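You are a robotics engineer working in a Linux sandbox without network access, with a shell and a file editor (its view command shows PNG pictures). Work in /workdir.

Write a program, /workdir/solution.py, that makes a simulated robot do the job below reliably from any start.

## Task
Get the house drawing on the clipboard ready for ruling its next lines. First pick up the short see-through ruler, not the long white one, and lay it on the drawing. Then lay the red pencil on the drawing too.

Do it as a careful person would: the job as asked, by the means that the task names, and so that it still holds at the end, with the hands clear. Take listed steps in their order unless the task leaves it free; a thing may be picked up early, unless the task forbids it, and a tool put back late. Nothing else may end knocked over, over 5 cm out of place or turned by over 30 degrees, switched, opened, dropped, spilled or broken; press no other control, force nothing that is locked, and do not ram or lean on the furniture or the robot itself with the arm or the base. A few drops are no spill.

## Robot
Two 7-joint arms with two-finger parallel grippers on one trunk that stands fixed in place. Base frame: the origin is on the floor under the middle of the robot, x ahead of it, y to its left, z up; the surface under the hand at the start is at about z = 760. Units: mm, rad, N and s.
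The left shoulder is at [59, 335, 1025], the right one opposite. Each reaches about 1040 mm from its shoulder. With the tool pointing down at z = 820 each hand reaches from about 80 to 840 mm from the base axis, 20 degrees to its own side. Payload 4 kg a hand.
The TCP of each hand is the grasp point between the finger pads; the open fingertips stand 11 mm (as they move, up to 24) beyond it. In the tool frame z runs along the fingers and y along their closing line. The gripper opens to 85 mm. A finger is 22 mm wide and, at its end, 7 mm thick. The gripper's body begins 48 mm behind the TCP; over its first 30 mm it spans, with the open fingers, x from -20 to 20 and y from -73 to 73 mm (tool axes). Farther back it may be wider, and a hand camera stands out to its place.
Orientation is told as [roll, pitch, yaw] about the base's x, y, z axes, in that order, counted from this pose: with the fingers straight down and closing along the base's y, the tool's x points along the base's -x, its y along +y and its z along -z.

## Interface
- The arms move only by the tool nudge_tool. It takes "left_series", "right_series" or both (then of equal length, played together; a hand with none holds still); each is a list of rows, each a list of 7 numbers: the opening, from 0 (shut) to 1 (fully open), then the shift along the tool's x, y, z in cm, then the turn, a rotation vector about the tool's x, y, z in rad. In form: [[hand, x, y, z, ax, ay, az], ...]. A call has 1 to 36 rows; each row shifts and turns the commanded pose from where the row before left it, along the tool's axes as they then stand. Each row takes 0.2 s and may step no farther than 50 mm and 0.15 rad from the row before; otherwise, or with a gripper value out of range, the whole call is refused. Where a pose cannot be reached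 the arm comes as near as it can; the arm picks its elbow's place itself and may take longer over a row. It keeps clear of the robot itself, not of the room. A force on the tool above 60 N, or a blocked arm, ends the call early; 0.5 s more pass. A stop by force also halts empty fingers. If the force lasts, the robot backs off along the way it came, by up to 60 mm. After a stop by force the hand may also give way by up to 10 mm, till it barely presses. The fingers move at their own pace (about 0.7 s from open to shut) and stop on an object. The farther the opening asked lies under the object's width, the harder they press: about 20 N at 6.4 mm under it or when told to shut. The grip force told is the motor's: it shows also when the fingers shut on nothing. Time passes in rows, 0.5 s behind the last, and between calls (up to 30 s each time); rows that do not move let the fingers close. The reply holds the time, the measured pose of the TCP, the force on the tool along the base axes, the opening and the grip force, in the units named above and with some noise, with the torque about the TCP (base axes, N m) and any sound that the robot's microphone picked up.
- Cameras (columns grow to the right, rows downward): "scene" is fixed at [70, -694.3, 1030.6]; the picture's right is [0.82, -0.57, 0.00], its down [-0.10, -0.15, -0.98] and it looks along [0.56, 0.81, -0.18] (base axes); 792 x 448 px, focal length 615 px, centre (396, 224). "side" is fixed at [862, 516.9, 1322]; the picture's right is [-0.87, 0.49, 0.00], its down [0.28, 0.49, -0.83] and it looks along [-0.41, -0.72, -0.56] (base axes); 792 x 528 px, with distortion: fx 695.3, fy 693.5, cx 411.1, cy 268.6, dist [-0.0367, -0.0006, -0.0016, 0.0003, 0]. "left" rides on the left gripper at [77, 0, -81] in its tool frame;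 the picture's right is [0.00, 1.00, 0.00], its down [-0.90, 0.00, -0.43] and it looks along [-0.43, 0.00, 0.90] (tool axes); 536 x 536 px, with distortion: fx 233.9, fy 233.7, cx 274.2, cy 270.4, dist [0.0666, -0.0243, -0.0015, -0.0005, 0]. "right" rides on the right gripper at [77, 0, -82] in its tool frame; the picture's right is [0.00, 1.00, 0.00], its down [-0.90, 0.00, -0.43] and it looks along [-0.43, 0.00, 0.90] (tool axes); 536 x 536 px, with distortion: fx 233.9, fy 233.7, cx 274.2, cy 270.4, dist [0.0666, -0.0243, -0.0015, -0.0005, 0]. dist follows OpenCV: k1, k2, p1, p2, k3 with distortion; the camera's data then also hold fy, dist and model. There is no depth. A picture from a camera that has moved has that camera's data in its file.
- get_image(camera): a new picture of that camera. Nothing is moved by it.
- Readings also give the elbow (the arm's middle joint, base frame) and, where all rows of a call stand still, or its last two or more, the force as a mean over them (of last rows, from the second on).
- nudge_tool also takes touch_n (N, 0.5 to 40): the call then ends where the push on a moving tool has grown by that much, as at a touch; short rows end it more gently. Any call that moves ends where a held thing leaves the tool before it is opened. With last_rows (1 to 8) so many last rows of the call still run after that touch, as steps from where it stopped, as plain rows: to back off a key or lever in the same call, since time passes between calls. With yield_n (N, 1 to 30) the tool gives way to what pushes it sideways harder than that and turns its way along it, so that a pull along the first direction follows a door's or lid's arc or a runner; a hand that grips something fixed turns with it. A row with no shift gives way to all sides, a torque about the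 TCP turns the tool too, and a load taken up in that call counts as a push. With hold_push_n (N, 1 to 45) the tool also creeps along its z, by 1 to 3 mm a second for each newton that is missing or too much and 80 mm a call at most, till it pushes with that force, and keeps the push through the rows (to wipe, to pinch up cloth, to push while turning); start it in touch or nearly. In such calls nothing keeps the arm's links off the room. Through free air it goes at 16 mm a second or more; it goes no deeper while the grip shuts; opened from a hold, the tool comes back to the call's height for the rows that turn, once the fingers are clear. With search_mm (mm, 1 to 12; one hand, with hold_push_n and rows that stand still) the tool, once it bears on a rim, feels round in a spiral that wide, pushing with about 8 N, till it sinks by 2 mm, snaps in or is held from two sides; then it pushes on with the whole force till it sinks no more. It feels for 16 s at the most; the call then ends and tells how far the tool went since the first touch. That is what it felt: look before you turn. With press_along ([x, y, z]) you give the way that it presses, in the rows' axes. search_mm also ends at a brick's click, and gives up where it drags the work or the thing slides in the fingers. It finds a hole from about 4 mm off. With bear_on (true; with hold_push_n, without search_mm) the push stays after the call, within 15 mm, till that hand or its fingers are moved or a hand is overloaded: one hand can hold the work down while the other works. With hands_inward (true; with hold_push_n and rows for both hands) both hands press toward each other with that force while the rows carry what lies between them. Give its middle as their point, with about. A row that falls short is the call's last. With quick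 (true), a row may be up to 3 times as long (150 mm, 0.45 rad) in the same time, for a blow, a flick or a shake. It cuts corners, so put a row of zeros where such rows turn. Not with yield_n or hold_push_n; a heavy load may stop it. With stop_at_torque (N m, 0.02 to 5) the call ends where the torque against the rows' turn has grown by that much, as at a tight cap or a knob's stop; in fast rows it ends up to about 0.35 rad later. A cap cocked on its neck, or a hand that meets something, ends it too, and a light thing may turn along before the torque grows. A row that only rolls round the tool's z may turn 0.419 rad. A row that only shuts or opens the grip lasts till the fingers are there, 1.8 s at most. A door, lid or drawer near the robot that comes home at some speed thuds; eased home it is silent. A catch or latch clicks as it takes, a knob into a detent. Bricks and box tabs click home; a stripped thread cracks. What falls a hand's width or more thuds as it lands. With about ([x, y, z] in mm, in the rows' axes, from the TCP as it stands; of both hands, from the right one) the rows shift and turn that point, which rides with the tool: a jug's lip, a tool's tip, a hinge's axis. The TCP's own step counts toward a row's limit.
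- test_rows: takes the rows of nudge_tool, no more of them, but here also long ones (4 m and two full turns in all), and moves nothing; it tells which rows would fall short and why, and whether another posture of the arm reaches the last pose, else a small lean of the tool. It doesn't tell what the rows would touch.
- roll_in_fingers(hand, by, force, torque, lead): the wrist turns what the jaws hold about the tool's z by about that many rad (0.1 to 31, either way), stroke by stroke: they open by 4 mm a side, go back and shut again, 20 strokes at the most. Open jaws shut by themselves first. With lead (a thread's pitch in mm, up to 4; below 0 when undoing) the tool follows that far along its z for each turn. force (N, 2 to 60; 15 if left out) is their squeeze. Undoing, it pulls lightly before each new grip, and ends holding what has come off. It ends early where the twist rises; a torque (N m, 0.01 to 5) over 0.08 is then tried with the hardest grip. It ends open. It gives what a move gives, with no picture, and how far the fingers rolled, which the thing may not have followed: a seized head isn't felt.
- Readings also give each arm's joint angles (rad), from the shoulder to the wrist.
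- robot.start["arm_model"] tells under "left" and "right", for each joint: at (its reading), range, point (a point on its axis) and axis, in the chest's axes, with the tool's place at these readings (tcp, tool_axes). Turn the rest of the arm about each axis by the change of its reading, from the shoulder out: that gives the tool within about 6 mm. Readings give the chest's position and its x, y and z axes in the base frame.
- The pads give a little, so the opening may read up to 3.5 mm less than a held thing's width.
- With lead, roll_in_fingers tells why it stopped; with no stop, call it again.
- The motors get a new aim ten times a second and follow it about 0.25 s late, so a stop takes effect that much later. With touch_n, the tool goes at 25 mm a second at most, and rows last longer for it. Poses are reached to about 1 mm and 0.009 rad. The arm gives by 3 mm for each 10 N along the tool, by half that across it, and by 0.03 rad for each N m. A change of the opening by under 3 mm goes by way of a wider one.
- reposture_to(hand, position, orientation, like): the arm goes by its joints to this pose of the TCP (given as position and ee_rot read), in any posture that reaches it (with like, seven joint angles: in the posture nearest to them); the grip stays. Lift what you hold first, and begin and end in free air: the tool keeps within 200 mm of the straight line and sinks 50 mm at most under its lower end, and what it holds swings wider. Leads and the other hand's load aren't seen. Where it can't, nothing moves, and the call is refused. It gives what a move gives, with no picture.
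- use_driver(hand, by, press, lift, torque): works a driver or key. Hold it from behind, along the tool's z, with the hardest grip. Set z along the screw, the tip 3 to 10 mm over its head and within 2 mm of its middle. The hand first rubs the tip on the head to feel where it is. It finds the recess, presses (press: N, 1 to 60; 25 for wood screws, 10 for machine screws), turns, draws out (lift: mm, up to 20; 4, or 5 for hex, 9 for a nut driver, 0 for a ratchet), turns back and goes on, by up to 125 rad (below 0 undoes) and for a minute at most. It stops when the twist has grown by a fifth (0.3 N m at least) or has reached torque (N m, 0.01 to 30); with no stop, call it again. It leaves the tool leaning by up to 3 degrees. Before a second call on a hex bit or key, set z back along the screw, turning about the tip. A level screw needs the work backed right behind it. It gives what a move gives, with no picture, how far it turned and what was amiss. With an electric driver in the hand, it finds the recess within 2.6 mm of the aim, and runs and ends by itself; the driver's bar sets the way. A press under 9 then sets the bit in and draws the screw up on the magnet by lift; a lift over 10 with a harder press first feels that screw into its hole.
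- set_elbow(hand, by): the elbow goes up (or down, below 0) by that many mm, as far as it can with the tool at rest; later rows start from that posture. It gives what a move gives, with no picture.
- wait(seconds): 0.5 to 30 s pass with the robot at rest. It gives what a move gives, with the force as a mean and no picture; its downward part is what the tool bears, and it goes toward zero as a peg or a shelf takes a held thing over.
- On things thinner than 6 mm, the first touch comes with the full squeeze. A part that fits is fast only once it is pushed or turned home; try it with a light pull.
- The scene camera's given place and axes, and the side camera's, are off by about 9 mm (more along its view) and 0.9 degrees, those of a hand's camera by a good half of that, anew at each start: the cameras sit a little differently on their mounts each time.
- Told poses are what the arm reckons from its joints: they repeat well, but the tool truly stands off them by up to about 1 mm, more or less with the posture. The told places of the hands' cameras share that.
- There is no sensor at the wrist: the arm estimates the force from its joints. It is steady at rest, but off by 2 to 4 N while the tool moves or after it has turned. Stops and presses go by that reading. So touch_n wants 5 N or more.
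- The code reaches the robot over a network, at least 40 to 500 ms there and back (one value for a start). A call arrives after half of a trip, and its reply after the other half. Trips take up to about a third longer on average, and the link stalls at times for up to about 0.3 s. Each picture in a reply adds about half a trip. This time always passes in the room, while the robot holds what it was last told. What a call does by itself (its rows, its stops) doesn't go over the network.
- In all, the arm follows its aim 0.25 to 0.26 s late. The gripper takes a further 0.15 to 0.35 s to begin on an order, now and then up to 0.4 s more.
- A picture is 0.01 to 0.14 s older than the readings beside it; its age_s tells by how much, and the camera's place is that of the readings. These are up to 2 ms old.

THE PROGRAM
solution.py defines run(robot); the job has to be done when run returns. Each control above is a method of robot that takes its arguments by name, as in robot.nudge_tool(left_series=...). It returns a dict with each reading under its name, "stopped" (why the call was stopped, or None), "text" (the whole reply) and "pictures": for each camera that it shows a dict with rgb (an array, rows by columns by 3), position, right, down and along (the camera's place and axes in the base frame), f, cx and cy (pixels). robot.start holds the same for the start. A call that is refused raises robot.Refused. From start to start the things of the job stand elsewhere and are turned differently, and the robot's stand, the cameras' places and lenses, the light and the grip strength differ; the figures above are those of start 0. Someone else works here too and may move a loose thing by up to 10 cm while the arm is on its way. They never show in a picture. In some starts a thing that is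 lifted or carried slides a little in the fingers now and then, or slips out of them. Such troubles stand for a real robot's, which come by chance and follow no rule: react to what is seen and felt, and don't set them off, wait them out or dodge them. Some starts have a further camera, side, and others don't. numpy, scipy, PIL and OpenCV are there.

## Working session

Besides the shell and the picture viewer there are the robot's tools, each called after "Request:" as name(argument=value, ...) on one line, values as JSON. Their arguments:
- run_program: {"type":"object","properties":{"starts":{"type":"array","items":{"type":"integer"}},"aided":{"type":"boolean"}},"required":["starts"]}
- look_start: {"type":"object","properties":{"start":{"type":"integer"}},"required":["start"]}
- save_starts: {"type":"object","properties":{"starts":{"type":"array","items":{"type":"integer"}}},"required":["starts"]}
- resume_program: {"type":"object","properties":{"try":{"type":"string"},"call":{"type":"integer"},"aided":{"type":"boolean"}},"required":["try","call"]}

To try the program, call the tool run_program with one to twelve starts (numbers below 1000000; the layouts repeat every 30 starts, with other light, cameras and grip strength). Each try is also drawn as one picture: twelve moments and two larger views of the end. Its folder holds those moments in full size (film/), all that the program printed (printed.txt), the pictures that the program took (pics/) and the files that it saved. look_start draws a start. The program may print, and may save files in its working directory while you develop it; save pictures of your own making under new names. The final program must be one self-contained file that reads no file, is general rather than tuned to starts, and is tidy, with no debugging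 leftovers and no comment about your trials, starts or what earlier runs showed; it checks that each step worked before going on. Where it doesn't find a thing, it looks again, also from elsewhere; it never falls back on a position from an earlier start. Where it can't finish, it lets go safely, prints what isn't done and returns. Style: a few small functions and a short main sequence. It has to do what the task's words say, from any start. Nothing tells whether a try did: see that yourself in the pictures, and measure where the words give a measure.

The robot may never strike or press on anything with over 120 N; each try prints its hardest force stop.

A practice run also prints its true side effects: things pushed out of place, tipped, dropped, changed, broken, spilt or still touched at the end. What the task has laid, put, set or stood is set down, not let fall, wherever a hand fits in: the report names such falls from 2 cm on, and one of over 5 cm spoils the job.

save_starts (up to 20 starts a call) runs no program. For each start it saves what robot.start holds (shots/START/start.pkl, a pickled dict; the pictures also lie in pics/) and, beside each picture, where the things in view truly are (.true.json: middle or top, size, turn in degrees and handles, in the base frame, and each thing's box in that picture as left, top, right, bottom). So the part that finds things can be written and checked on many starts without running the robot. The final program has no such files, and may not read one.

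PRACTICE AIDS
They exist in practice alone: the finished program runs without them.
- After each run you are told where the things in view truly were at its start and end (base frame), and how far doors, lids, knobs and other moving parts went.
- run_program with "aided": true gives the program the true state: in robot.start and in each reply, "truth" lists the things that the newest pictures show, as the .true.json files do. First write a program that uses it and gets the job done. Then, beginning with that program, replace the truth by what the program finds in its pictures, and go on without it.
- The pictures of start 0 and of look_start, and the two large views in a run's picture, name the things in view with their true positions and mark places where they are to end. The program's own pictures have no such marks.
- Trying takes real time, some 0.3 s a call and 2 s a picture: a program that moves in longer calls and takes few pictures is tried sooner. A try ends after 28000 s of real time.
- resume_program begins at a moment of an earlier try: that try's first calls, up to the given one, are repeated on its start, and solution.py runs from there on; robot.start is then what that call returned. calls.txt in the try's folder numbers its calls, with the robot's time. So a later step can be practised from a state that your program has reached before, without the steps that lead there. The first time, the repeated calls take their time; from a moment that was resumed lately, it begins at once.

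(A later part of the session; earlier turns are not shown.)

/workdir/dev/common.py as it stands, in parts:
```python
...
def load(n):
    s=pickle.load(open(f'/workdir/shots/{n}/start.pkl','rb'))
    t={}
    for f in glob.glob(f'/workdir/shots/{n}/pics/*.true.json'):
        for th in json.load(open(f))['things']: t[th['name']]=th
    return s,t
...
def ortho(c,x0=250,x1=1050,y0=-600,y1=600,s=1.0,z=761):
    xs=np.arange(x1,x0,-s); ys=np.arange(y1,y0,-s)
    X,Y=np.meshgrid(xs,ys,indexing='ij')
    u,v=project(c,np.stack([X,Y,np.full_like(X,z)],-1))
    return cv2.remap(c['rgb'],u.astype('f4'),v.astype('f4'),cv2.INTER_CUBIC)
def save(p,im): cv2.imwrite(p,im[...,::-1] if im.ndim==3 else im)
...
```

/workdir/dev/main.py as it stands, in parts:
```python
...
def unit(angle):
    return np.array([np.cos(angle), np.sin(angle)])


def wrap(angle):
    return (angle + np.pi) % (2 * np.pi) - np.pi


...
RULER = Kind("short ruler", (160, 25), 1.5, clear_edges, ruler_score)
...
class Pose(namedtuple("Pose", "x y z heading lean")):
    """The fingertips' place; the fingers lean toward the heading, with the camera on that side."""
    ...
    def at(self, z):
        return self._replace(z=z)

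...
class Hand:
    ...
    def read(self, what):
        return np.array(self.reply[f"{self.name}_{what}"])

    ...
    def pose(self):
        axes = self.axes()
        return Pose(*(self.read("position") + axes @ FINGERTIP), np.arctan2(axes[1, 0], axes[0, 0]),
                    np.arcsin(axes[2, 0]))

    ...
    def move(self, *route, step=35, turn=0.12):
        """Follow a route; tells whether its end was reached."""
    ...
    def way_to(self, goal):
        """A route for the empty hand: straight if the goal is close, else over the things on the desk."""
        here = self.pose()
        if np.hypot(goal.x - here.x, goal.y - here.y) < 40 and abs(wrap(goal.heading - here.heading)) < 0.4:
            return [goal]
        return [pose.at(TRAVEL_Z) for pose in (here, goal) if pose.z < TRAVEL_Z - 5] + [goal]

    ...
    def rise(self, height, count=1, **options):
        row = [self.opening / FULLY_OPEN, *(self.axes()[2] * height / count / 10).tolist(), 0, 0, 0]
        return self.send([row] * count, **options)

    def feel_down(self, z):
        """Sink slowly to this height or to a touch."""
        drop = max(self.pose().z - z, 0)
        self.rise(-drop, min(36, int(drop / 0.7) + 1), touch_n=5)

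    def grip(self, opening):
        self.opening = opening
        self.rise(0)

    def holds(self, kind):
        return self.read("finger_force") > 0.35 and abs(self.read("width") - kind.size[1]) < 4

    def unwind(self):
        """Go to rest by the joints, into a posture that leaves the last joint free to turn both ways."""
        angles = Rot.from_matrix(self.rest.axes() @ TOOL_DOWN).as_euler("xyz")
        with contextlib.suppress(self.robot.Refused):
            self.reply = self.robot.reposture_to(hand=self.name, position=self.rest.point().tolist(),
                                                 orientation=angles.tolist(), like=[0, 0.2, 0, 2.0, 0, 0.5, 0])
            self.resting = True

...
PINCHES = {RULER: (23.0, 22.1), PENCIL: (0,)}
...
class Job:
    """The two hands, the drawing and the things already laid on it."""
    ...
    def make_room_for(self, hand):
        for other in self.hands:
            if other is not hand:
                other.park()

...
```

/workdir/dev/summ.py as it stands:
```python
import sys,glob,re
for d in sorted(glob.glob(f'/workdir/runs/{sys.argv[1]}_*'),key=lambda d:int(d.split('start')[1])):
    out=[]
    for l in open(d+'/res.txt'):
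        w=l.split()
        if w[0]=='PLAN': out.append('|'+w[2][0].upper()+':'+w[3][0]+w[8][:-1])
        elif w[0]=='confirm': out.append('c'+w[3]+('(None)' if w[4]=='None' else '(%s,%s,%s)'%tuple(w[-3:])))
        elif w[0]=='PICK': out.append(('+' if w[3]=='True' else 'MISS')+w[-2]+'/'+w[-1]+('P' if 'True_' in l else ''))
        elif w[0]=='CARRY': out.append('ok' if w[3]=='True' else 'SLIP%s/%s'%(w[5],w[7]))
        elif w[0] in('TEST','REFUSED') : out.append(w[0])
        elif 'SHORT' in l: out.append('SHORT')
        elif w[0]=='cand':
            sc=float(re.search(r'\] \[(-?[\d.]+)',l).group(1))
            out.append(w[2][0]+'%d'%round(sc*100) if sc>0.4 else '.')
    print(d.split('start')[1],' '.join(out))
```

Request:
run_program(starts=[15,23,24,25,26,27,28,29], aided=true)

```text
start 15: the program ran to its end; ended at 205 s after 97 calls; force stops 0; side effects: none; picture: runs/019_start15/film.png
truly, at the start (base frame, mm): short ruler middle [403.0, 84.0, 761.0], turned -75.0 degrees; house drawing middle [760.0, -50.0, 764.0], its own corners [[655.0, 98.0, 763.0], [655.0, -197.0, 776.0], [865.0, -198.0, 765.0], [865.0, 98.0, 763.0]], 100% lying open; two B pencil middle [546.0, -382.0, 764.0], turned -170.0 degrees; eraser middle [670.0, -490.0, 766.0], turned -20.0 degrees; wire clip middle [765.0, 88.0, 766.0], turned to 0.4 degrees (shut -1.0, open 75.0); clipboard middle [764.0, -27.0, 764.0], turned -90.0 degrees; pencil pot middle [807.0, 257.0, 810.0], turned -90.0 degrees; hard pencil middle [700.0, -550.0, 764.0], turned -8.0 degrees; instrument drawer middle [547.0, -50.0, 659.0], slid to 0.0 (shut 0.0, open 320.0); eraser drawer middle [547.0, -457.0, 659.0], slid to 0.0 (shut 0.0, open 320.0); scrap paper sheet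 middle [785.0, -306.0, 760.0], its own corners [[637.0, -199.0, 760.0], [635.0, -409.0, 760.0], [932.0, -412.0, 760.0], [934.0, -202.0, 760.0]], 100% lying open; soft pencil middle [695.0, -585.0, 764.0], turned 3.0 degrees; pencil drawer middle [547.0, 357.0, 659.0], slid to 0.0 (shut 0.0, open 320.0)
truly, at the end (base frame, mm): short ruler middle [759.0, -27.0, 764.0], turned -179.0 degrees; house drawing middle [760.0, -50.0, 764.0], its own corners [[655.0, 99.0, 763.0], [655.0, -197.0, 775.0], [865.0, -198.0, 765.0], [865.0, 99.0, 763.0]], 100% lying open; two B pencil middle [758.0, -81.0, 767.0], turned 179.0 degrees; pencil drawer middle [547.0, 357.0, 659.0], slid to 0.0 (shut 0.0, open 320.0); lamp head middle [700.0, 564.0, 1061.0], turned to 0.0 degrees (shut -25.0, open 20.0); eraser middle [670.0, -490.0, 766.0], turned -20.0 degrees; eraser drawer middle [547.0, -457.0, 659.0], slid to 0.0 (shut 0.0, open 320.0); lamp switch middle [668.0, 557.0, 793.0], turned to 10.0 degrees (shut -10.0, open 10.0); hard pencil middle [700.0, -550.0, 764.0], turned -8.0 degrees; drawing lamp middle [700.0, 585.0, 922.0], turned -90.0 degrees; scrap paper sheet middle [785.0, -306.0, 760.0], its own corners [[637.0, -199.0, 760.0], [635.0, -409.0, 760.0], [932.0, -412.0, 760.0], [934.0, -202.0, 760.0]], 100% lying open; pencil pot middle [807.0, 257.0, 810.0], turned -90.0 degrees
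truly, parts that move: wire clip turns from -1 (shut) to 75 (open) degrees: 0.4 at the start, 0.4 to 0.4 on the way, 0.4 at the end; instrument drawer slides from 0 (shut) to 320 (open) mm: 0 at the start, 0 to 0 on the way, 0 at the end; eraser drawer slides from 0 (shut) to 320 (open) mm: 0 at the start, 0 to 0 on the way, 0 at the end; pencil drawer slides from 0 (shut) to 320 (open) mm: 0 at the start, 0 to 0 on the way, 0 at the end; lamp head turns from -25 (shut) to 20 (open) degrees: 0 at the start, 0 to 0 on the way, 0 at the end; lamp switch turns from -10 (shut) to 10 (open) degrees: 10 at the start, 10 to 10 on the way, 10 at the end; ink pad lid turns from 0 (shut) to 172 (open) degrees: 172 at the start, 172 to 172 on the way, 172 at the end

start 23: the program ran to its end; ended at 135 s after 59 calls; force stops 0; side effects: none; picture: runs/019_start23/film.png
truly, at the start (base frame, mm): short ruler middle [543.0, 286.0, 761.0], turned -92.0 degrees; house drawing middle [810.0, 0.0, 764.0], its own corners [[705.0, 148.0, 763.0], [705.0, -147.0, 776.0], [915.0, -148.0, 765.0], [915.0, 148.0, 763.0]], 100% lying open; two B pencil middle [431.0, -10.0, 764.0], turned -61.0 degrees; lamp head middle [750.0, 614.0, 1061.0], turned to 0.0 degrees (shut -25.0, open 20.0)
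truly, at the end (base frame, mm): short ruler middle [810.0, 21.0, 764.0], turned 179.0 degrees; house drawing middle [810.0, 0.0, 764.0], its own corners [[705.0, 149.0, 763.0], [705.0, -147.0, 775.0], [915.0, -148.0, 765.0], [915.0, 149.0, 763.0]], 100% lying open; two B pencil middle [805.0, -28.0, 767.0], turned -179.0 degrees; eraser middle [720.0, -440.0, 766.0], turned -20.0 degrees; hard pencil middle [750.0, -500.0, 764.0], turned -8.0 degrees
truly, parts that move: lamp head turns from -25 (shut) to 20 (open) degrees: 0 at the start, 0 to 0 on the way, 0 at the end; wire clip turns from -1 (shut) to 75 (open) degrees: 0.4 at the start, 0.4 to 0.4 on the way, 0.4 at the end; lamp switch turns from -10 (shut) to 10 (open) degrees: 10 at the start, 10 to 10 on the way, 10 at the end; ink pad lid turns from 0 (shut) to 172 (open) degrees: 172 at the start, 172 to 172 on the way, 172 at the end

start 24: the program ran to its end; ended at 149 s after 76 calls; force stops 0; side effects: none; picture: runs/019_start24/film.png
truly, at the start (base frame, mm): short ruler middle [528.0, 58.0, 761.0], turned -84.0 degrees; house drawing middle [760.0, -50.0, 764.0], its own corners [[655.0, 98.0, 763.0], [655.0, -197.0, 776.0], [865.0, -199.0, 765.0], [865.0, 98.0, 763.0]], 100% lying open; two B pencil middle [426.0, -206.0, 764.0], turned 155.0 degrees; eraser middle [670.0, -490.0, 766.0], turned -20.0 degrees; scrap paper sheet middle [785.0, -306.0, 760.0], its own corners [[637.0, -199.0, 760.0], [635.0, -409.0, 760.0], [932.0, -412.0, 760.0], [934.0, -202.0, 760.0]], 100% lying open; wire clip middle [765.0, 88.0, 766.0], turned to 0.4 degrees (shut -1.0, open 75.0); hard pencil middle [700.0, -550.0, 764.0], turned -8.0 degrees; clipboard middle [764.0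, -27.0, 764.0], turned -90.0 degrees
truly, at the end (base frame, mm): short ruler middle [761.0, -27.0, 764.0], turned -180.0 degrees; house drawing middle [760.0, -50.0, 764.0], its own corners [[655.0, 98.0, 763.0], [655.0, -197.0, 775.0], [865.0, -199.0, 765.0], [865.0, 98.0, 763.0]], 100% lying open; two B pencil middle [757.0, -77.0, 767.0], turned 180.0 degrees; lamp head middle [700.0, 564.0, 1061.0], turned to 0.0 degrees (shut -25.0, open 20.0); eraser middle [670.0, -490.0, 766.0], turned -20.0 degrees; lamp switch middle [668.0, 557.0, 793.0], turned to 10.0 degrees (shut -10.0, open 10.0); hard pencil middle [700.0, -550.0, 764.0], turned -8.0 degrees; drawing lamp middle [700.0, 585.0, 922.0], turned -90.0 degrees; scrap paper sheet middle [785.0, -306.0, 760.0], its own corners [[637.0, -199.0, 760.0], [635.0, -409.0, 760.0], [932.0, -412.0, 760.0], [934.0, -202.0, 760.0]], 100% lying open; pencil pot middle [807.0, 257.0, 810.0], turned -90.0 degrees
truly, parts that move: wire clip turns from -1 (shut) to 75 (open) degrees: 0.4 at the start, 0.4 to 0.4 on the way, 0.4 at the end; lamp head turns from -25 (shut) to 20 (open) degrees: 0 at the start, 0 to 0 on the way, 0 at the end; lamp switch turns from -10 (shut) to 10 (open) degrees: 10 at the start, 10 to 10 on the way, 10 at the end

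start 25: the program ran to its end; ended at 132 s after 59 calls; force stops 0; side effects: none; picture: runs/019_start25/film.png
truly, at the start (base frame, mm): short ruler middle [449.0, 134.0, 761.0], turned -159.0 degrees; house drawing middle [760.0, 0.0, 764.0], its own corners [[655.0, 148.0, 763.0], [655.0, -147.0, 776.0], [865.0, -149.0, 765.0], [865.0, 148.0, 763.0]], 100% lying open; two B pencil middle [506.0, -291.0, 764.0], turned 12.0 degrees; wire clip middle [765.0, 138.0, 766.0], turned to 0.4 degrees (shut -1.0, open 75.0); pencil pot middle [807.0, 307.0, 810.0], turned -90.0 degrees; eraser middle [670.0, -440.0, 766.0], turned -20.0 degrees; clipboard middle [764.0, 23.0, 764.0], turned -90.0 degrees; hard pencil middle [700.0, -500.0, 764.0], turned -8.0 degrees; scrap paper sheet middle [785.0, -256.0, 760.0], its own corners [[637.0, -149.0, 760.0], [635.0, -359.0, 760.0], [932.0, -362.0, 760.0], [934.0, -152.0, 760.0]], 100% lying open; soft pencil middle [695.0, -535.0, 764.0], turned 3.0 degrees
truly, at the end (base frame, mm): short ruler middle [761.0, 21.0, 764.0], turned -179.0 degrees; house drawing middle [760.0, 0.0, 764.0], its own corners [[655.0, 148.0, 763.0], [655.0, -147.0, 775.0], [865.0, -149.0, 765.0], [865.0, 148.0, 763.0]], 100% lying open; two B pencil middle [765.0, -28.0, 767.0], turned 0.0 degrees; eraser middle [670.0, -440.0, 766.0], turned -20.0 degrees; hard pencil middle [700.0, -500.0, 764.0], turned -8.0 degrees; lamp head middle [700.0, 614.0, 1061.0], turned to 0.0 degrees (shut -25.0, open 20.0); soft pencil middle [695.0, -535.0, 764.0], turned 3.0 degrees; lamp switch middle [668.0, 607.0, 793.0], turned to 10.0 degrees (shut -10.0, open 10.0); pencil pot middle [807.0, 307.0, 810.0], turned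 -90.0 degrees; scrap paper sheet middle [785.0, -256.0, 760.0], its own corners [[637.0, -149.0, 760.0], [635.0, -359.0, 760.0], [932.0, -362.0, 760.0], [934.0, -152.0, 760.0]], 100% lying open
truly, parts that move: wire clip turns from -1 (shut) to 75 (open) degrees: 0.4 at the start, 0.4 to 0.4 on the way, 0.4 at the end; lamp head turns from -25 (shut) to 20 (open) degrees: 0 at the start, 0 to 0 on the way, 0 at the end; lamp switch turns from -10 (shut) to 10 (open) degrees: 10 at the start, 10 to 10 on the way, 10 at the end

start 26: the program ran to its end; ended at 161 s after 67 calls; force stops 0; side effects: none; picture: runs/019_start26/film.png
truly, at the start (base frame, mm): short ruler middle [511.0, 121.0, 761.0], turned -64.0 degrees; house drawing middle [760.0, 0.0, 764.0], its own corners [[655.0, 148.0, 763.0], [655.0, -147.0, 776.0], [865.0, -149.0, 765.0], [865.0, 148.0, 763.0]], 100% lying open; two B pencil middle [388.0, -358.0, 764.0], turned -51.0 degrees; eraser middle [670.0, -440.0, 766.0], turned -20.0 degrees; hard pencil middle [700.0, -500.0, 764.0], turned -8.0 degrees; soft pencil middle [695.0, -535.0, 764.0], turned 3.0 degrees; eraser drawer middle [547.0, -407.0, 659.0], slid to 0.0 (shut 0.0, open 320.0); scrap paper sheet middle [785.0, -256.0, 760.0], its own corners [[637.0, -149.0, 760.0], [635.0, -359.0, 760.0], [932.0, -362.0, 760.0], [934.0, -152.0, 760.0]], 100% lying open; wire clip middle [765.0, 138.0, 766.0], turned to 0.4 degrees (shut -1.0, open 75.0); clipboard middle [764.0, 23.0, 764.0], turned -90.0 degrees; instrument drawer middle [547.0, 0.0, 659.0], slid to 0.0 (shut 0.0, open 320.0); colour pencil middle [890.0, -435.0, 764.0], turned 1.0 degrees; shavings drawer middle [766.0, -665.0, 781.0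], slid to 0.0 (shut 0.0, open 50.0); colour pencil middle [900.0, -400.0, 764.0], turned -2.0 degrees; pencil pot middle [807.0, 307.0, 810.0], turned -90.0 degrees; sharpener crank middle [770.0, -734.0, 819.0], turned to 0.0 degrees (shut 0.0, open 360.0)
truly, at the end (base frame, mm): short ruler middle [760.0, 23.0, 764.0], turned 0.0 degrees; house drawing middle [760.0, 0.0, 764.0], its own corners [[655.0, 148.0, 763.0], [655.0, -147.0, 775.0], [865.0, -149.0, 765.0], [865.0, 148.0, 763.0]], 100% lying open; two B pencil middle [764.0, -27.0, 767.0], turned 0.0 degrees; eraser middle [670.0, -440.0, 766.0], turned -20.0 degrees; eraser drawer middle [547.0, -407.0, 659.0], slid to 0.0 (shut 0.0, open 320.0); hard pencil middle [700.0, -500.0, 764.0], turned -8.0 degrees; soft pencil middle [695.0, -535.0, 764.0], turned 3.0 degrees; pencil pot middle [807.0, 307.0, 810.0], turned -90.0 degrees; scrap paper sheet middle [785.0, -256.0, 760.0], its own corners [[637.0, -149.0, 760.0], [635.0, -359.0, 760.0], [932.0, -362.0, 760.0], [934.0, -152.0, 760.0]], 100% lying open
truly, parts that move: eraser drawer slides from 0 (shut) to 320 (open) mm: 0 at the start, 0 to 0 on the way, 0 at the end; wire clip turns from -1 (shut) to 75 (open) degrees: 0.4 at the start, 0.4 to 0.4 on the way, 0.4 at the end; instrument drawer slides from 0 (shut) to 320 (open) mm: 0 at the start, 0 to 0 on the way, 0 at the end; shavings drawer slides from 0 (shut) to 50 (open) mm: 0 at the start, 0 to 0 on the way, 0 at the end; sharpener crank turns from 0 (shut) to 360 (open) degrees: 0 at the start, 0 to 0 on the way, 0 at the end; lamp switch turns from -10 (shut) to 10 (open) degrees: 10 at the start, 10 to 10 on the way, 10 at the end

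start 27: the program ran to its end; ended at 153 s after 59 calls; force stops 0; side effects: none; picture: runs/019_start27/film.png
truly, at the start (base frame, mm): short ruler middle [563.0, 314.0, 761.0], turned -39.0 degrees; house drawing middle [760.0, 0.0, 764.0], its own corners [[655.0, 148.0, 763.0], [655.0, -147.0, 776.0], [865.0, -149.0, 765.0], [865.0, 148.0, 763.0]], 100% lying open; two B pencil middle [418.0, -93.0, 764.0], turned 9.0 degrees; pencil pot middle [807.0, 307.0, 810.0], turned -90.0 degrees; wire clip middle [765.0, 138.0, 766.0], turned to 0.4 degrees (shut -1.0, open 75.0); lamp head middle [700.0, 614.0, 1061.0], turned to 0.0 degrees (shut -25.0, open 20.0); lamp switch middle [668.0, 607.0, 793.0], turned to 10.0 degrees (shut -10.0, open 10.0); scrap paper sheet middle [785.0, -256.0, 760.0], its own corners [[637.0, -149.0, 760.0], [635.0, -359.0, 760.0], [932.0, -362.0, 760.0], [934.0, -152.0, 760.0]], 100% lying open; eraser middle [670.0, -440.0, 766.0], turned -20.0 degrees; drawing lamp middle [700.0, 635.0, 922.0], turned -90.0 degrees; clipboard middle [764.0, 23.0, 764.0], turned -90.0 degrees; hard pencil middle [700.0, -500.0, 764.0], turned -8.0 degrees
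truly, at the end (base frame, mm): short ruler middle [760.0, 23.0, 764.0], turned 0.0 degrees; house drawing middle [760.0, 0.0, 764.0], its own corners [[655.0, 148.0, 763.0], [655.0, -147.0, 775.0], [865.0, -149.0, 765.0], [865.0, 148.0, 763.0]], 100% lying open; two B pencil middle [763.0, -30.0, 767.0], turned 0.0 degrees; eraser middle [670.0, -440.0, 766.0], turned -20.0 degrees; hard pencil middle [700.0, -500.0, 764.0], turned -8.0 degrees; lamp head middle [700.0, 614.0, 1061.0], turned to 0.0 degrees (shut -25.0, open 20.0); soft pencil middle [695.0, -535.0, 764.0], turned 3.0 degrees; lamp switch middle [668.0, 607.0, 793.0], turned to 10.0 degrees (shut -10.0, open 10.0); pencil pot middle [807.0, 307.0, 810.0], turned -90.0 degrees; scrap paper sheet middle [785.0, -256.0, 760.0], its own corners [[637.0, -149.0, 760.0], [635.0, -359.0, 760.0], [932.0, -362.0, 760.0], [934.0, -152.0, 760.0]], 100% lying open
truly, parts that move: wire clip turns from -1 (shut) to 75 (open) degrees: 0.4 at the start, 0.4 to 0.4 on the way, 0.4 at the end; lamp head turns from -25 (shut) to 20 (open) degrees: 0 at the start, 0 to 0 on the way, 0 at the end; lamp switch turns from -10 (shut) to 10 (open) degrees: 10 at the start, 10 to 10 on the way, 10 at the end

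start 28: the program ran to its end; ended at 151 s after 66 calls; force stops 0; side effects: none; picture: runs/019_start28/film.png
truly, at the start (base frame, mm): short ruler middle [357.0, 306.0, 761.0], turned 46.0 degrees; house drawing middle [710.0, 0.0, 764.0], its own corners [[605.0, 148.0, 763.0], [605.0, -147.0, 776.0], [815.0, -149.0, 765.0], [815.0, 148.0, 763.0]], 100% lying open; two B pencil middle [398.0, -4.0, 764.0], turned 121.0 degrees; pencil pot middle [757.0, 307.0, 810.0], turned -90.0 degrees; clipboard middle [714.0, 23.0, 764.0], turned -90.0 degrees; wire clip middle [715.0, 138.0, 766.0], turned to 0.4 degrees (shut -1.0, open 75.0); lamp head middle [650.0, 614.0, 1061.0], turned to 0.0 degrees (shut -25.0, open 20.0); scrap paper sheet middle [735.0, -256.0, 760.0], its own corners [[587.0, -149.0, 760.0], [585.0, -359.0, 760.0], [882.0, -362.0, 760.0], [884.0, -152.0, 760.0]], 100% lying open; lamp switch middle [618.0, 607.0, 793.0], turned to 10.0 degrees (shut -10.0, open 10.0); drawing lamp middle [650.0, 635.0, 922.0], turned -90.0 degrees; broad set square middle [923.0, 369.0, 761.0], turned -82.0 degrees; eraser middle [620.0, -440.0, 766.0], turned -20.0 degrees; long ruler middle [888.0, 10.0, 761.0], turned 88.0 degrees
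truly, at the end (base frame, mm): short ruler middle [710.0, 23.0, 764.0], turned -180.0 degrees; house drawing middle [710.0, 0.0, 764.0], its own corners [[605.0, 148.0, 763.0], [605.0, -147.0, 775.0], [815.0, -149.0, 765.0], [815.0, 148.0, 763.0]], 100% lying open; two B pencil middle [708.0, -30.0, 767.0], turned 180.0 degrees; eraser middle [620.0, -440.0, 766.0], turned -20.0 degrees; hard pencil middle [650.0, -500.0, 764.0], turned -8.0 degrees; lamp head middle [650.0, 614.0, 1061.0], turned to 0.0 degrees (shut -25.0, open 20.0); soft pencil middle [645.0, -535.0, 764.0], turned 3.0 degrees; pencil pot middle [757.0, 307.0, 810.0], turned -90.0 degrees; scrap paper sheet middle [735.0, -256.0, 760.0], its own corners [[587.0, -149.0, 760.0], [585.0, -359.0, 760.0], [882.0, -362.0, 760.0], [884.0, -152.0, 760.0]], 100% lying open; lamp switch middle [618.0, 607.0, 793.0], turned to 10.0 degrees (shut -10.0, open 10.0); wire clip middle [715.0, 138.0, 766.0], turned to 0.4 degrees (shut -1.0, open 75.0); drawing lamp middle [650.0, 635.0, 922.0], turned -90.0 degrees
truly, parts that move: wire clip turns from -1 (shut) to 75 (open) degrees: 0.4 at the start, 0.4 to 0.4 on the way, 0.4 at the end; lamp head turns from -25 (shut) to 20 (open) degrees: 0 at the start, 0 to 0 on the way, 0 at the end; lamp switch turns from -10 (shut) to 10 (open) degrees: 10 at the start, 10 to 10 on the way, 10 at the end

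start 29: the program ran to its end; ended at 165 s after 82 calls; force stops 0; side effects: none; picture: runs/019_start29/film.png
truly, at the start (base frame, mm): short ruler middle [540.0, 262.0, 761.0], turned -174.0 degrees; house drawing middle [760.0, -50.0, 764.0], its own corners [[655.0, 98.0, 763.0], [655.0, -197.0, 776.0], [865.0, -199.0, 765.0], [865.0, 98.0, 763.0]], 100% lying open; two B pencil middle [561.0, -345.0, 764.0], turned -180.0 degrees; pencil pot middle [807.0, 257.0, 810.0], turned -90.0 degrees; wire clip middle [765.0, 88.0, 766.0], turned to 0.4 degrees (shut -1.0, open 75.0); eraser middle [670.0, -490.0, 766.0], turned -20.0 degrees; lamp head middle [700.0, 564.0, 1061.0], turned to 0.0 degrees (shut -25.0, open 20.0); scrap paper sheet middle [785.0, -306.0, 760.0], its own corners [[637.0, -199.0, 760.0], [635.0, -409.0, 760.0], [932.0, -412.0, 760.0], [934.0, -202.0, 760.0]], 100% lying open; clipboard middle [764.0, -27.0, 764.0], turned -90.0 degrees; lamp switch middle [668.0, 557.0, 793.0], turned to 10.0 degrees (shut -10.0, open 10.0); hard pencil middle [700.0, -550.0, 764.0], turned -8.0 degrees
truly, at the end (base frame, mm): short ruler middle [760.0, -30.0, 764.0], turned 166.0 degrees; house drawing middle [760.0, -50.0, 764.0], its own corners [[655.0, 98.0, 763.0], [655.0, -197.0, 776.0], [865.0, -199.0, 765.0], [865.0, 98.0, 763.0]], 100% lying open; two B pencil middle [753.0, -80.0, 767.0], turned 162.0 degrees; lamp head middle [700.0, 564.0, 1061.0], turned to 0.0 degrees (shut -25.0, open 20.0); eraser middle [670.0, -490.0, 766.0], turned -20.0 degrees; lamp switch middle [668.0, 557.0, 793.0], turned to 10.0 degrees (shut -10.0, open 10.0); hard pencil middle [700.0, -550.0, 764.0], turned -8.0 degrees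; drawing lamp middle [700.0, 585.0, 922.0], turned -90.0 degrees; scrap paper sheet middle [785.0, -306.0, 760.0], its own corners [[637.0, -199.0, 760.0], [635.0, -409.0, 760.0], [932.0, -412.0, 760.0], [934.0, -202.0, 760.0]], 100% lying open; pencil pot middle [807.0, 257.0, 810.0], turned -90.0 degrees
truly, parts that move: wire clip turns from -1 (shut) to 75 (open) degrees: 0.4 at the start, 0.4 to 0.4 on the way, 0.4 at the end; lamp head turns from -25 (shut) to 20 (open) degrees: 0 at the start, 0 to 0 on the way, 0 at the end; lamp switch turns from -10 (shut) to 10 (open) degrees: 10 at the start, 10 to 10 on the way, 10 at the end; shavings drawer slides from 0 (shut) to 50 (open) mm: 0 at the start, 0 to 0 on the way, 0 at the end
```

```bash
cd /workdir/dev; python summ.py 019; for d in ../runs/019_*; do grep -A1 "^CARRY.*True" $d/res.txt | grep Fz | cut -c1-110; done
```

```text
15 d89 . . r98 |R:r0.48 c0.98(1.9,-0.3,0.2) MISS22.7/0.0 r97 |R:r0.48 c0.98(2.2,-1.0,-0.0) +24.0/1.0 SLIP375/375 r43 r78 |R:r0.48 c0.64(0.9,2.0,-0.2) +25.3/3.9 ok r97 d96 r68 . . . . p83 |P:r0.48 c0.91(-1.2,-0.1,-0.0) +8.0/24.2 ok p80 d97 r58 d96 p87
23 d95 . r94 |R:l0.6 c0.98(0.4,1.4,0.7) +23.8/1.6 ok r99 d96 r90 p56 |P:r0.6 c0.96(-3.1,1.1,-1.0) +8.2/37.4 ok p91 d94 r96 d94 p95
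24 d93 r91 |R:r0.48 c0.9(0.6,0.1,0.3) MISS22.7/0.0 r95 |R:r0.48 c0.93(0.7,0.4,0.5) +24.0/1.1 ok r100 d92 r80 . . p89 |P:r0.38 c0.97(-2.5,0.9,1.5) +8.0/34.8 ok p94 d92 r87 d91 p95
25 d96 r50 r63 |R:l0.48 c0.97(0.0,0.7,-0.0) +24.0/2.5 ok r94 d96 r89 . . . . p88 |P:r0.38 c0.95(-3.8,1.8,-0.5) +8.0/36.9 ok p91 d94 r97 d95 p92
26 d93 r64 |R:l0.48 c0.99(-0.2,-1.4,0.5) +24.0/2.1 ok r99 d94 r98 . . . . p90 |P:r0.38 c0.01(None) p96 |P:r0.48 c0.96(None) p96 |P:r0.48 c0.96(-3.5,1.8,-0.5) +8.0/39.7 ok p89 d94 r87 d94 p94
27 d96 . r90 |R:l0.48 c0.99(-0.2,-0.9,-0.5) +24.0/1.3 ok r99 d95 r92 . . . p52 p41 p94 |P:r0.48 c0.96(-4.6,0.4,-0.3) +8.0/37.7 ok p93 d93 r99 d95 p94
28 d95 . r100 |R:l0.38 c0.97(0.1,0.1,0.2) +24.1/1.2 ok r98 d96 r97 . . . . . p93 |P:l0.48 c0.02(None) p96 |P:l0.48 c0.95(None) p95 |P:l0.48 c0.94(-2.2,-1.3,0.3) +8.0/38.7 ok p93 d95 r89 d94 p92
29 d91 . r92 |R:l0.48 c0.25(None) r66 |R:l0.48 c0.85(None) r85 |R:l0.48 c1.0(0.2,0.4,0.3) +23.7/1.3 ok r89 d95 r92 . . . . p89 |P:r0.48 c0.93(-3.2,-1.3,0.5) MISS8.1/0.1 p89 |P:r0.6 c0.92(-3.3,-0.9,0.7) +8.1/29.3 SLIP328/330 p87 d93 r98 d96 p91
     64 r 14 t 132.1 [758.6, -27.9, 767.1] Fz 1.6 w 25.3 4.3 q7 -0.035  
     86 r 14 t 182.9 [759.5, -81.2, 766.9] Fz 1.7 w 8.0 24.2 q7 2.175  
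     25 l 11 t 62.8 [808.7, 20.8, 767.0] Fz 0.5 w 23.8 1.2 q7 -1.054  
     48 r 13 t 112.7 [809.1, -27.5, 765.9] Fz 1.1 w 8.2 36.2 q7 1.927  
     43 r 14 t 87.7 [760.6, -28.3, 766.6] Fz -0.4 w 23.7 0.8 q7 -0.232  
     65 r 14 t 129.0 [758.2, -77.4, 766.5] Fz -1.5 w 8.0 34.6 q7 -0.253  
     25 l 13 t 60.4 [761.7, 20.5, 767.3] Fz -0.2 w 24.0 2.6 q7 -1.004  
     48 r 13 t 110.6 [761.3, -28.3, 767.5] Fz 0.4 w 8.0 36.8 q7 -0.41  
     25 l 14 t 68.2 [759.1, 22.7, 766.5] Fz -0.6 w 23.6 2.0 q7 -0.504  
     56 r 11 t 136.2 [760.3, -26.6, 767.8] Fz 1.6 w 8.0 39.4 q7 -1.072  
     25 l 14 t 70.3 [759.0, 23.2, 767.1] Fz 1.0 w 24.0 1.8 q7 -0.435  
     48 r 14 t 129.6 [759.0, -28.3, 766.7] Fz -0.3 w 7.2 37.8 q7 -1.028  
     25 l 13 t 68.4 [709.8, 22.3, 767.4] Fz 0.6 w 24.1 0.8 q7 -0.602  
     55 l 16 t 128.1 [711.0, -29.0, 765.9] Fz 0.6 w 8.0 39.3 q7 -0.494  
     33 l 13 t 72.5 [760.3, -29.2, 766.2] Fz 1.0 w 23.7 1.0 q7 -0.702  
```

```bash
cd /workdir/dev; cut -c1-150 ../runs/019_start15/res.txt | sed -n 36,85p; echo; cut -c1-150 ../runs/019_start29/res.txt | tail -28; ls ../runs/019_start15/pics/*.png ../runs/019_start15/film
```

```text
  cand short ruler [ 400.   -5. 1018.] [0.97, 0.16] (387,28) 106 err 1.7 -1.5 -0.0
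PLAN short ruler right [387.03, 27.92, 760.0, 1.85, 0.48] [758.19, -27.96, 763.5, 6.3, 0.48]
     31 r 3 t 72.2 [392.5, 10.0, 889.0] Fz 1.4 w 85.1 0.0 q7 1.485  
     32 r 3 t 73.5 [392.6, 9.1, 805.3] Fz 1.0 w 85.1 0.1 q7 1.56  
     33 pic ([388.0, 30.0, 761.0], -74.0, 0) ([546.0, -382.0, 764.0], -170.0, 0)
  confirm short ruler 0.98 (388,28) 106 err 2.2 -1.0 -0.0
     34 r 4 t 75.9 [387.8, 26.4, 780.0] Fz 1.0 w 33.6 0.0 q7 1.546  
     35 r 2 t 77.0 [388.0, 28.2, 768.8] Fz 1.4 w 33.6 0.1 q7 1.546  
     36 r 22 t 81.5 [388.1, 28.0, 760.3] Fz -0.1 w 33.6 0.0 q7 1.552 stopped in row 18 (right hand): the forc 
     37 r 1 t 82.4 [388.2, 28.2, 760.3] Fz -0.5 w 33.6 0.0 q7 1.552  
     38 r 1 t 83.7 [388.3, 28.2, 760.9] Fz 0.3 w 24.0 0.4 q7 1.552  
     39 r 1 t 84.6 [387.5, 27.5, 771.4] Fz -2.3 w 24.0 1.0 q7 1.541  
PICK short ruler True {'on_paper': np.False_} 24.0 1.0
     40 r 3 t 85.9 [388.0, 28.1, 802.5] Fz -2.0 w 24.0 0.9 q7 1.51  
     41 r 19 t 90.4 [557.7, -27.5, 802.0] Fz -1.7 w 24.0 1.1 q7 0.019  
     42 r 17 t 94.5 [758.5, -27.9, 775.5] Fz -1.3 w 23.7 0.0 q7 -0.035  
CARRY short ruler False went 375 of 375 23.7 0.0
     43 r 1 t 96.0 [758.4, -28.0, 775.3] Fz -1.1 w 33.6 0.0 q7 -0.033  
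     44 r 6 t 97.9 [758.3, -28.4, 825.5] Fz -3.1 w 33.6 0.0 q7 -0.063  
     45 r 1 t 99.6 [758.2, -27.9, 825.7] Fz -2.9 w 85.1 0.1 q7 -0.065  
     46 r 2 t 100.7 [757.2, -28.4, 890.0] Fz -3.3 w 85.1 0.0 q7 -0.093  
     47 r 5 t 102.5 [651.0, -85.5, 887.8] Fz -2.0 w 85.1 0.1 q7 0.717  
     48 pic ([616.0, -29.0, 763.0], -179.0, 2) ([546.0, -382.0, 764.0], -170.0, 0)
  cand short ruler [ 683.  -72. 1017.] [0.43, 0.32] (622,-30) 0 err -6.3 0.8 -0.7
     49 r 5 t 105.8 [680.7, -151.1, 958.9] Fz -2.0 w 85.1 0.1 q7 1.251  
     50 pic ([616.0, -29.0, 763.0], -179.0, 2) ([546.0, -382.0, 764.0], -170.0, 0)
  cand short ruler [ 703. -125. 1089.] [0.78, 0.31] (615,-30) 1 err 0.9 0.5 -0.0
PLAN short ruler right [615.13, -29.52, 760.0, 0.02, 0.48] [758.19, -27.96, 763.5, 6.3, 0.48]
     52 r 9 t 110.4 [595.1, -31.1, 889.4] Fz -2.1 w 85.1 0.1 q7 -0.056  
     53 r 3 t 111.7 [594.7, -29.2, 804.1] Fz -1.8 w 85.1 0.1 q7 0.014  
     54 pic ([616.0, -29.0, 763.0], -179.0, 2) ([546.0, -382.0, 764.0], -170.0, 0)
  confirm short ruler 0.64 (615,-31) 1 err 0.9 2.0 -0.2
     55 r 4 t 114.1 [614.5, -31.2, 780.2] Fz -2.1 w 33.3 0.0 q7 0.07  
     56 r 2 t 115.3 [615.3, -31.2, 769.7] Fz -1.4 w 33.3 0.0 q7 0.056  
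     57 r 23 t 119.9 [615.3, -30.6, 760.4] Fz 0.8 w 33.3 0.1 q7 0.063 stopped in row 20 (right hand): the forc 
     58 r 1 t 120.8 [615.5, -30.3, 760.4] Fz 0.8 w 33.3 0.1 q7 0.063  
     59 r 1 t 122.0 [615.6, -30.2, 760.8] Fz 1.9 w 25.3 4.2 q7 0.065  
     60 r 1 t 123.0 [615.4, -31.0, 771.4] Fz -0.9 w 25.3 3.9 q7 0.049  
PICK short ruler True {'on_paper': np.False_} 25.3 3.9
     61 r 3 t 124.3 [615.2, -31.2, 803.0] Fz -2.2 w 25.3 3.7 q7 0.033  
     62 r 1 t 125.2 [614.9, -27.8, 801.3] Fz -1.5 w 25.3 4.5 q7 0.03  
     63 r 13 t 128.6 [758.5, -28.3, 775.9] Fz -1.1 w 25.3 4.2 q7 -0.037  
CARRY short ruler True went 143 of 143 25.3 4.2
     64 r 14 t 132.1 [758.6, -27.9, 767.1] Fz 1.6 w 25.3 4.3 q7 -0.035  
     65 r 1 t 133.4 [758.5, -27.9, 767.0] Fz 1.5 w 32.8 0.1 q7 -0.035  
     66 r 6 t 135.3 [758.9, -26.8, 817.4] Fz -0.9 w 32.8 0.1 q7 -0.068  
     67 r 1 t 137.0 [759.0, -27.1, 817.0] Fz -0.3 w 85.1 0.1 q7 -0.07  
     68 r 3 t 138.3 [758.1, -27.3, 889.8] Fz 0.3 w 85.1 0.1 q7 -0.108  
     69 r 5 t 140.3 [652.4, -85.8, 887.7] Fz 0.1 w 85.1 0.1 q7 0.71  
     70 pic ([759.0, -27.0, 764.0], -179.0, 1) ([546.0, -382.0, 764.0], -170.0, 0)

     63 r 4 t 122.9 [564.3, -342.4, 780.1] Fz -0.2 w 25.9 0.1 q7 -0.017  
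     64 r 2 t 124.0 [564.9, -342.9, 769.1] Fz 0.5 w 25.5 0.0 q7 -0.014  
     65 r 22 t 128.4 [564.9, -342.7, 760.7] Fz -2.5 w 25.9 0.0 q7 -0.012 stopped in row 19 (right hand): the forc 
     66 r 1 t 129.2 [564.7, -342.8, 761.6] Fz -1.7 w 25.9 0.0 q7 -0.012  
     67 r 1 t 130.7 [564.9, -342.7, 761.7] Fz -2.1 w 8.1 28.9 q7 -0.012  
     68 r 1 t 131.6 [564.4, -342.8, 773.6] Fz -3.4 w 8.1 29.3 q7 -0.014  
PICK red pencil True {'on_paper': np.False_} 8.1 29.3
     69 r 3 t 132.9 [564.2, -343.5, 802.1] Fz -2.1 w 8.1 28.4 q7 -0.021  
     70 r 23 t 138.2 [562.7, -77.7, 801.8] Fz -3.4 w 8.1 28.6 q7 -0.386  
     71 r 17 t 142.6 [761.4, -80.3, 773.7] Fz -2.4 w 0.0 23.5 q7 -0.38 stopped in row 17 (right hand): the held 
CARRY red pencil False went 328 of 330 0.0 23.5
     72 r 1 t 143.9 [761.3, -80.3, 773.7] Fz -3.1 w 25.9 0.1 q7 -0.38  
     73 r 6 t 145.8 [761.8, -80.7, 823.9] Fz -4.0 w 25.9 0.1 q7 -0.387  
     74 r 1 t 147.7 [761.8, -80.7, 823.6] Fz -2.9 w 85.1 0.1 q7 -0.389  
     75 r 2 t 148.8 [761.4, -80.7, 890.2] Fz -3.5 w 85.1 0.1 q7 -0.408  
     76 r 7 t 151.0 [654.5, -138.7, 889.1] Fz -2.5 w 85.1 0.1 q7 0.709  
     77 pic ([760.0, -30.0, 764.0], 166.0, 1) ([753.0, -80.0, 767.0], 162.0, 0)
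  cand red pencil [ 681. -127. 1027.] [0.87, 0.52] (756,-80) 162 err -2.9 -0.5 0.5
     78 r 5 t 153.8 [615.7, -53.4, 927.9] Fz -3.1 w 85.1 0.1 q7 -0.168  
     79 pic ([760.0, -30.0, 764.0], 166.0, 1) ([753.0, -80.0, 767.0], 162.0, 0)
  cand house drawing [ 645.  -55. 1067.] [0.93, 0.72] (760,-53) 90 err -2.8 0.0 -0.2
  cand short ruler [ 645.  -55. 1067.] [0.98, 0.21] (760,-30) 166 err -0.5 0.1 0.0
     80 r 1 t 158.8 [615.0, -52.5, 928.0] Fz -2.4 w 85.1 0.0 q7 -0.164  
     81 pic ([760.0, -30.0, 764.0], 166.0, 1) ([753.0, -80.0, 767.0], 162.0, 0)
  cand house drawing [ 644.  -55. 1067.] [0.96, 0.73] (760,-53) 90 err -2.9 -0.5 -0.2
  cand red pencil [ 644.  -55. 1067.] [0.91, 0.76] (756,-81) 162 err -3.2 -0.3 0.5
     82 r 10 t 165.0 [413.8, -319.6, 979.4] Fz -3.2 w 85.1 0.0 q7 -0.648  
END {'name': 'house drawing', 'centre': [760.0, -50.0, 764.0], 'corners': [[865.0, -199.0, 765.0], [865.0, 98.0, 763.0], [655.0, 98.0, 763.0], [655.0,
../runs/019_start15/pics/000_left.png
../runs/019_start15/pics/000_right.png
../runs/019_start15/pics/000_scene.png
../runs/019_start15/pics/000_side.png
../runs/019_start15/pics/006_right.png
../runs/019_start15/pics/008_right.png
../runs/019_start15/pics/012_left.png
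../runs/019_start15/pics/014_left.png
../runs/019_start15/pics/021_right.png
../runs/019_start15/pics/037_right.png
../runs/019_start15/pics/041_right.png
../runs/019_start15/pics/061_right.png
../runs/019_start15/pics/063_right.png
../runs/019_start15/pics/068_right.png
../runs/019_start15/pics/088_right.png
../runs/019_start15/pics/090_right.png
../runs/019_start15/pics/095_right.png
../runs/019_start15/pics/114_right.png
../runs/019_start15/pics/116_right.png
../runs/019_start15/pics/119_right.png

../runs/019_start15/film:
00_0s.png
01_17s.png
02_43s.png
03_63s.png
04_76s.png
05_90s.png
06_102s.png
07_114s.png
08_129s.png
09_165s.png
10_186s.png
11_205s.png
```

```bash
cd /workdir/dev; cut -c1-150 ../runs/019_start15/res.txt | sed -n 17,36p; cat exp.py | head -80; cat st.py; head -5 ../runs/016_start4/res.txt;  head -3 ../runs/015_start4/res.txt
```

```text
PLAN short ruler right [403.13, 84.17, 760.0, 1.84, 0.48] [758.19, -27.96, 763.5, 6.3, 0.48]
     14 r 16 t 47.6 [407.1, 65.2, 890.8] Fz 0.4 w 85.1 0.0 q7 1.368  
     15 r 3 t 48.9 [407.9, 65.4, 804.5] Fz 0.6 w 85.1 0.0 q7 1.447  
     16 pic ([403.0, 84.0, 761.0], -75.0, 0) ([546.0, -382.0, 764.0], -170.0, 0)
  confirm short ruler 0.98 (403,82) 105 err 1.9 -0.3 0.2
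     17 r 4 t 51.5 [404.4, 81.3, 779.9] Fz 0.0 w 32.8 0.1 q7 1.429  
     18 r 2 t 52.6 [402.9, 82.6, 768.8] Fz 0.6 w 32.8 0.1 q7 1.424  
     19 r 22 t 57.0 [403.0, 82.4, 760.9] Fz 1.9 w 32.8 0.5 q7 1.429 stopped in row 19 (right hand): the forc 
     20 r 1 t 57.9 [403.0, 82.4, 761.0] Fz 1.8 w 32.8 0.5 q7 1.429  
     21 r 1 t 59.2 [401.9, 82.4, 761.1] Fz 3.9 w 22.7 0.2 q7 1.429  
     22 r 1 t 60.1 [402.1, 82.5, 761.1] Fz 3.8 w 22.7 0.3 q7 1.429  
     23 r 1 t 61.8 [402.7, 82.9, 771.3] Fz -0.3 w 22.7 0.0 q7 1.417  
PICK short ruler False {'on_paper': np.False_} 22.7 0.0
     24 r 1 t 63.0 [402.4, 83.8, 771.4] Fz -0.3 w 32.8 0.0 q7 1.415  
     25 r 6 t 64.9 [402.4, 83.2, 822.1] Fz -0.4 w 32.8 0.1 q7 1.368  
     26 r 1 t 66.4 [402.3, 83.3, 821.9] Fz 0.1 w 85.1 0.0 q7 1.368  
     27 r 2 t 67.5 [401.9, 82.8, 890.0] Fz -0.9 w 85.1 0.0 q7 1.306  
     28 r 4 t 69.0 [394.3, -38.7, 889.0] Fz 0.5 w 85.1 0.0 q7 1.309  
     29 pic ([388.0, 30.0, 761.0], -74.0, 0) ([546.0, -382.0, 764.0], -170.0, 0)
  cand short ruler [ 400.   -5. 1018.] [0.97, 0.16] (387,28) 106 err 1.7 -1.5 -0.0
def run(robot):
    out = open('res.txt', 'w')
    rng = np.random.default_rng(int(abs(robot.start['left_position'][0]) * 10))
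    job = Job(robot)
    for h in job.hands: h.unwind()
    T = {t['name']: t for t in robot.start['truth']}
    def tr(h):
        T.update({t['name']: t for t in robot.get_image(camera=h.name)['truth']})
        t = T['short ruler']; a = np.radians(t['yaw'])
        if np.cos(a) < 0: a += np.pi
        return np.array(t['centre'][:2]), wrap(a)
    home = np.array([T['house drawing']['centre'][0] - 280, 130.])
    hand = job.hands[0]
    for i in range(130):
        if i == 66: hand = job.hands[1]
        job.make_room_for(hand)
        w, up, gape, lean = rng.choice([21.8, 22.2, 22.6, 23.0]), rng.choice([-0.5, -0.1, 0.3]), rng.choice([33, 37]), rng.choice([0.45, 0.6, 0.75])
        lift = rng.integers(3)
        xy, a = tr(hand); g = Pose(*xy, 760, a, lean)
        hand.opening = gape
        if not hand.move(*hand.way_to(g.at(775)), g.at(764)):
            print('unreached', file=out, flush=True); continue
        hand.feel_down(754); z0 = hand.pose().z; hand.rise(up); hand.grip(w)
        st = 0; w1, f1, stop = hand.read('width'), hand.read('finger_force'), bool(hand.reply['stopped'])
        if hand.holds(RULER):
            st = 1
            if lift == 0: hand.move(g.at(772), step=3)
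            elif lift == 1: hand.rise(12, 1)
            else: hand.rise(12, 16)
            if hand.holds(RULER):
                st = 2; hand.move(Pose(*(home + (0, 20 * (-1) ** i)), 772, 0.15 * (-1) ** i, lean), step=15)
                if hand.holds(RULER): st = 3
        print(lift, w, up, gape, lean, round(z0, 1), w1, f1, int(stop), st, hand.read('finger_force'), file=out, flush=True)
        hand.move(hand.pose().at(763)); hand.grip(33); hand.rise(12, 2)
import glob,numpy as np,sys
R=[]
for f in glob.glob(f'../runs/{sys.argv[1]}_*/res.txt'):
    n=int(f.split('start')[1].split('/')[0])
    R+=[[n,*map(float,l.split())] for l in open(f) if l[0]!='u']
R=np.array(R); print(len(R))
for c,name in enumerate(['start','side','w','up','gape','lean']):
    print(name,*['%g:%s F%.1f'%(v,np.bincount(R[R[:,c]==v,10].astype(int),minlength=4),np.median(R[(R[:,c]==v)&(R[:,10]==3),11])) for v in np.unique(R[:,c])])
for w in np.unique(R[:,2]): print(w,*['%d/%d'%((R[m,10]==3).sum(),m.sum()) for u in np.unique(R[:,3]) for m in [(R[:,2]==w)&(R[:,3]==u)]])
1 21.8 -0.5 37 0.6 760.3 24.0 4.0 0 3 3.9
0 21.8 -0.5 33 0.45 760.7 23.6 5.3 0 3 5.0
0 22.2 -0.1 33 0.45 760.5 22.4 0.1 1 0 0.1
1 22.2 -0.5 37 0.6 760.0 22.8 3.7 0 3 1.8
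0 22.2 -0.1 33 0.45 760.7 23.6 3.0 0 3 2.8
1 22.9 -1.0 29 0.45 760.8 22.8 0.0 0 0 0.0
1 23.7 -1.0 33 0.3 760.7 24.4 1.2 0 1 0.1
1 22.9 -1.0 33 0.45 760.7 24.0 0.9 0 3 2.4
```

```bash
cd /workdir/dev; cat > exp3.py <<'E'


def run(robot):
    global PINCHES
    out = open('res.txt', 'w')
    rng = np.random.default_rng(int(abs(robot.start['left_position'][0]) * 10))
    job = Job(robot)
    for h in job.hands: h.unwind()
    T = {t['name']: t for t in robot.start['truth']}
    def now(r):
        T.update({t['name']: t for t in r['truth']})
        t = T['short ruler']; a = np.radians(t['yaw'])
        if np.cos(a) < 0: a += np.pi
        return np.array(t['centre'][:2]), wrap(a)
    home = np.array([T['house drawing']['centre'][0] - 270, 130.])
    hand = job.hands[0]
    for i in range(100):
        if i == 50: hand = job.hands[1]
        job.make_room_for(hand)
        lean = rng.choice([0.28, 0.48, 0.6]); w = rng.choice([23.0, 22.1])
        xy, a = now(robot.get_image(camera=hand.name)); g = Pose(*(xy + rng.normal(0, 0.7, 2)), 760, a + rng.normal(0, 0.008), lean)
        if T['short ruler']['centre'][2] < 750: print('u fell', file=out); break
        hand.opening = 33
        if not hand.move(*hand.way_to(g.at(775)), g.at(764)):
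            print('unreached', file=out, flush=True); continue
        hand.feel_down(754); z0 = hand.pose().z; hand.rise(-0.1); hand.grip(w)
        st = 0; w1, f1 = hand.read('width'), hand.read('finger_force'); d1 = now(hand.reply)[0] - xy
        st += bool(hand.holds(RULER)); hand.rise(12); d2 = now(hand.reply)[0] - xy; f2 = hand.read('finger_force'); w2 = hand.read('width')
        if hand.holds(RULER):
            st = 2; hand.move(Pose(*(home + (0, 60)), 790, 0.5, lean), Pose(*home, 772, 0.0, lean), step=12, turn=0.1)
            if hand.holds(RULER): st = 3
        print(i // 50, w, lean, round(z0, 1), w1, f1, w2, f2, st, hand.read('finger_force'), round(d1 @ unit(a)), round(d2 @ unit(a)), round(d2 @ unit(a + np.pi / 2)), file=out, flush=True)
        hand.move(hand.pose().at(763.5)); hand.grip(33); hand.rise(12, 2)
E
cat main.py exp3.py > ../solution.py; python - <<'E'
from common import *
ims=[]
for n in (0,18):
    s,T=load(n); ims.append(ortho(s['pictures']['left'],x0=200,x1=700,y0=-100,y1=500)); print(T['house drawing']['centre'])
save('m1.png',np.hstack(ims))
for n in range(30):
    T=load(n)[1]; c=T['house drawing']['centre'][0]
    print(n,[(round(t['centre'][0]-c),round(t['centre'][0]-c-abs(np.cos(np.radians(t['yaw'])))*t['size'][0]/2)) for t in (T['short ruler'],T['two B pencil'])],end=' ')
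E
```

```text
[760.0, 50.0, 764.0]
[710.0, 0.0, 764.0]
0 [(-360, -366), (-228, -289)] 1 [(-217, -251), (-380, -397)] 2 [(-305, -323), (-341, -372)] 3 [(-230, -287), (-252, -276)] 4 [(-378, -408), (-193, -238)] 5 [(-335, -377), (-302, -332)] 6 [(-181, -204), (-361, -399)] 7 [(-381, -394), (-318, -351)] 8 [(-327, -328), (-324, -373)] 9 [(-206, -285), (-332, -393)] 10 [(-253, -326), (-315, -353)] 11 [(-362, -441), (-275, -333)] 12 [(-350, -413), (-293, -325)] 13 [(-190, -261), (-218, -265)] 14 [(-145, -159), (-195, -195)] 15 [(-357, -378), (-214, -274)] 16 [(-138, -138), (-225, -283)] 17 [(-371, -422), (-360, -421)] 18 [(-280, -360), (-362, -423)] 19 [(-388, -389), (-360, -361)] 20 [(-229, -309), (-251, -272)] 21 [(-349, -423), (-328, -384)] 22 [(-363, -421), (-241, -292)] 23 [(-267, -270), (-379, -409)] 24 [(-232, -240), (-334, -389)] 25 [(-311, -386), (-254, -314)] 26 [(-249, -284), (-372, -410)] 27 [(-197, -259), (-342, -402)] 28 [(-353, -409), (-312, -343)] 29 [(-220, -300), (-199, -260)] 
```

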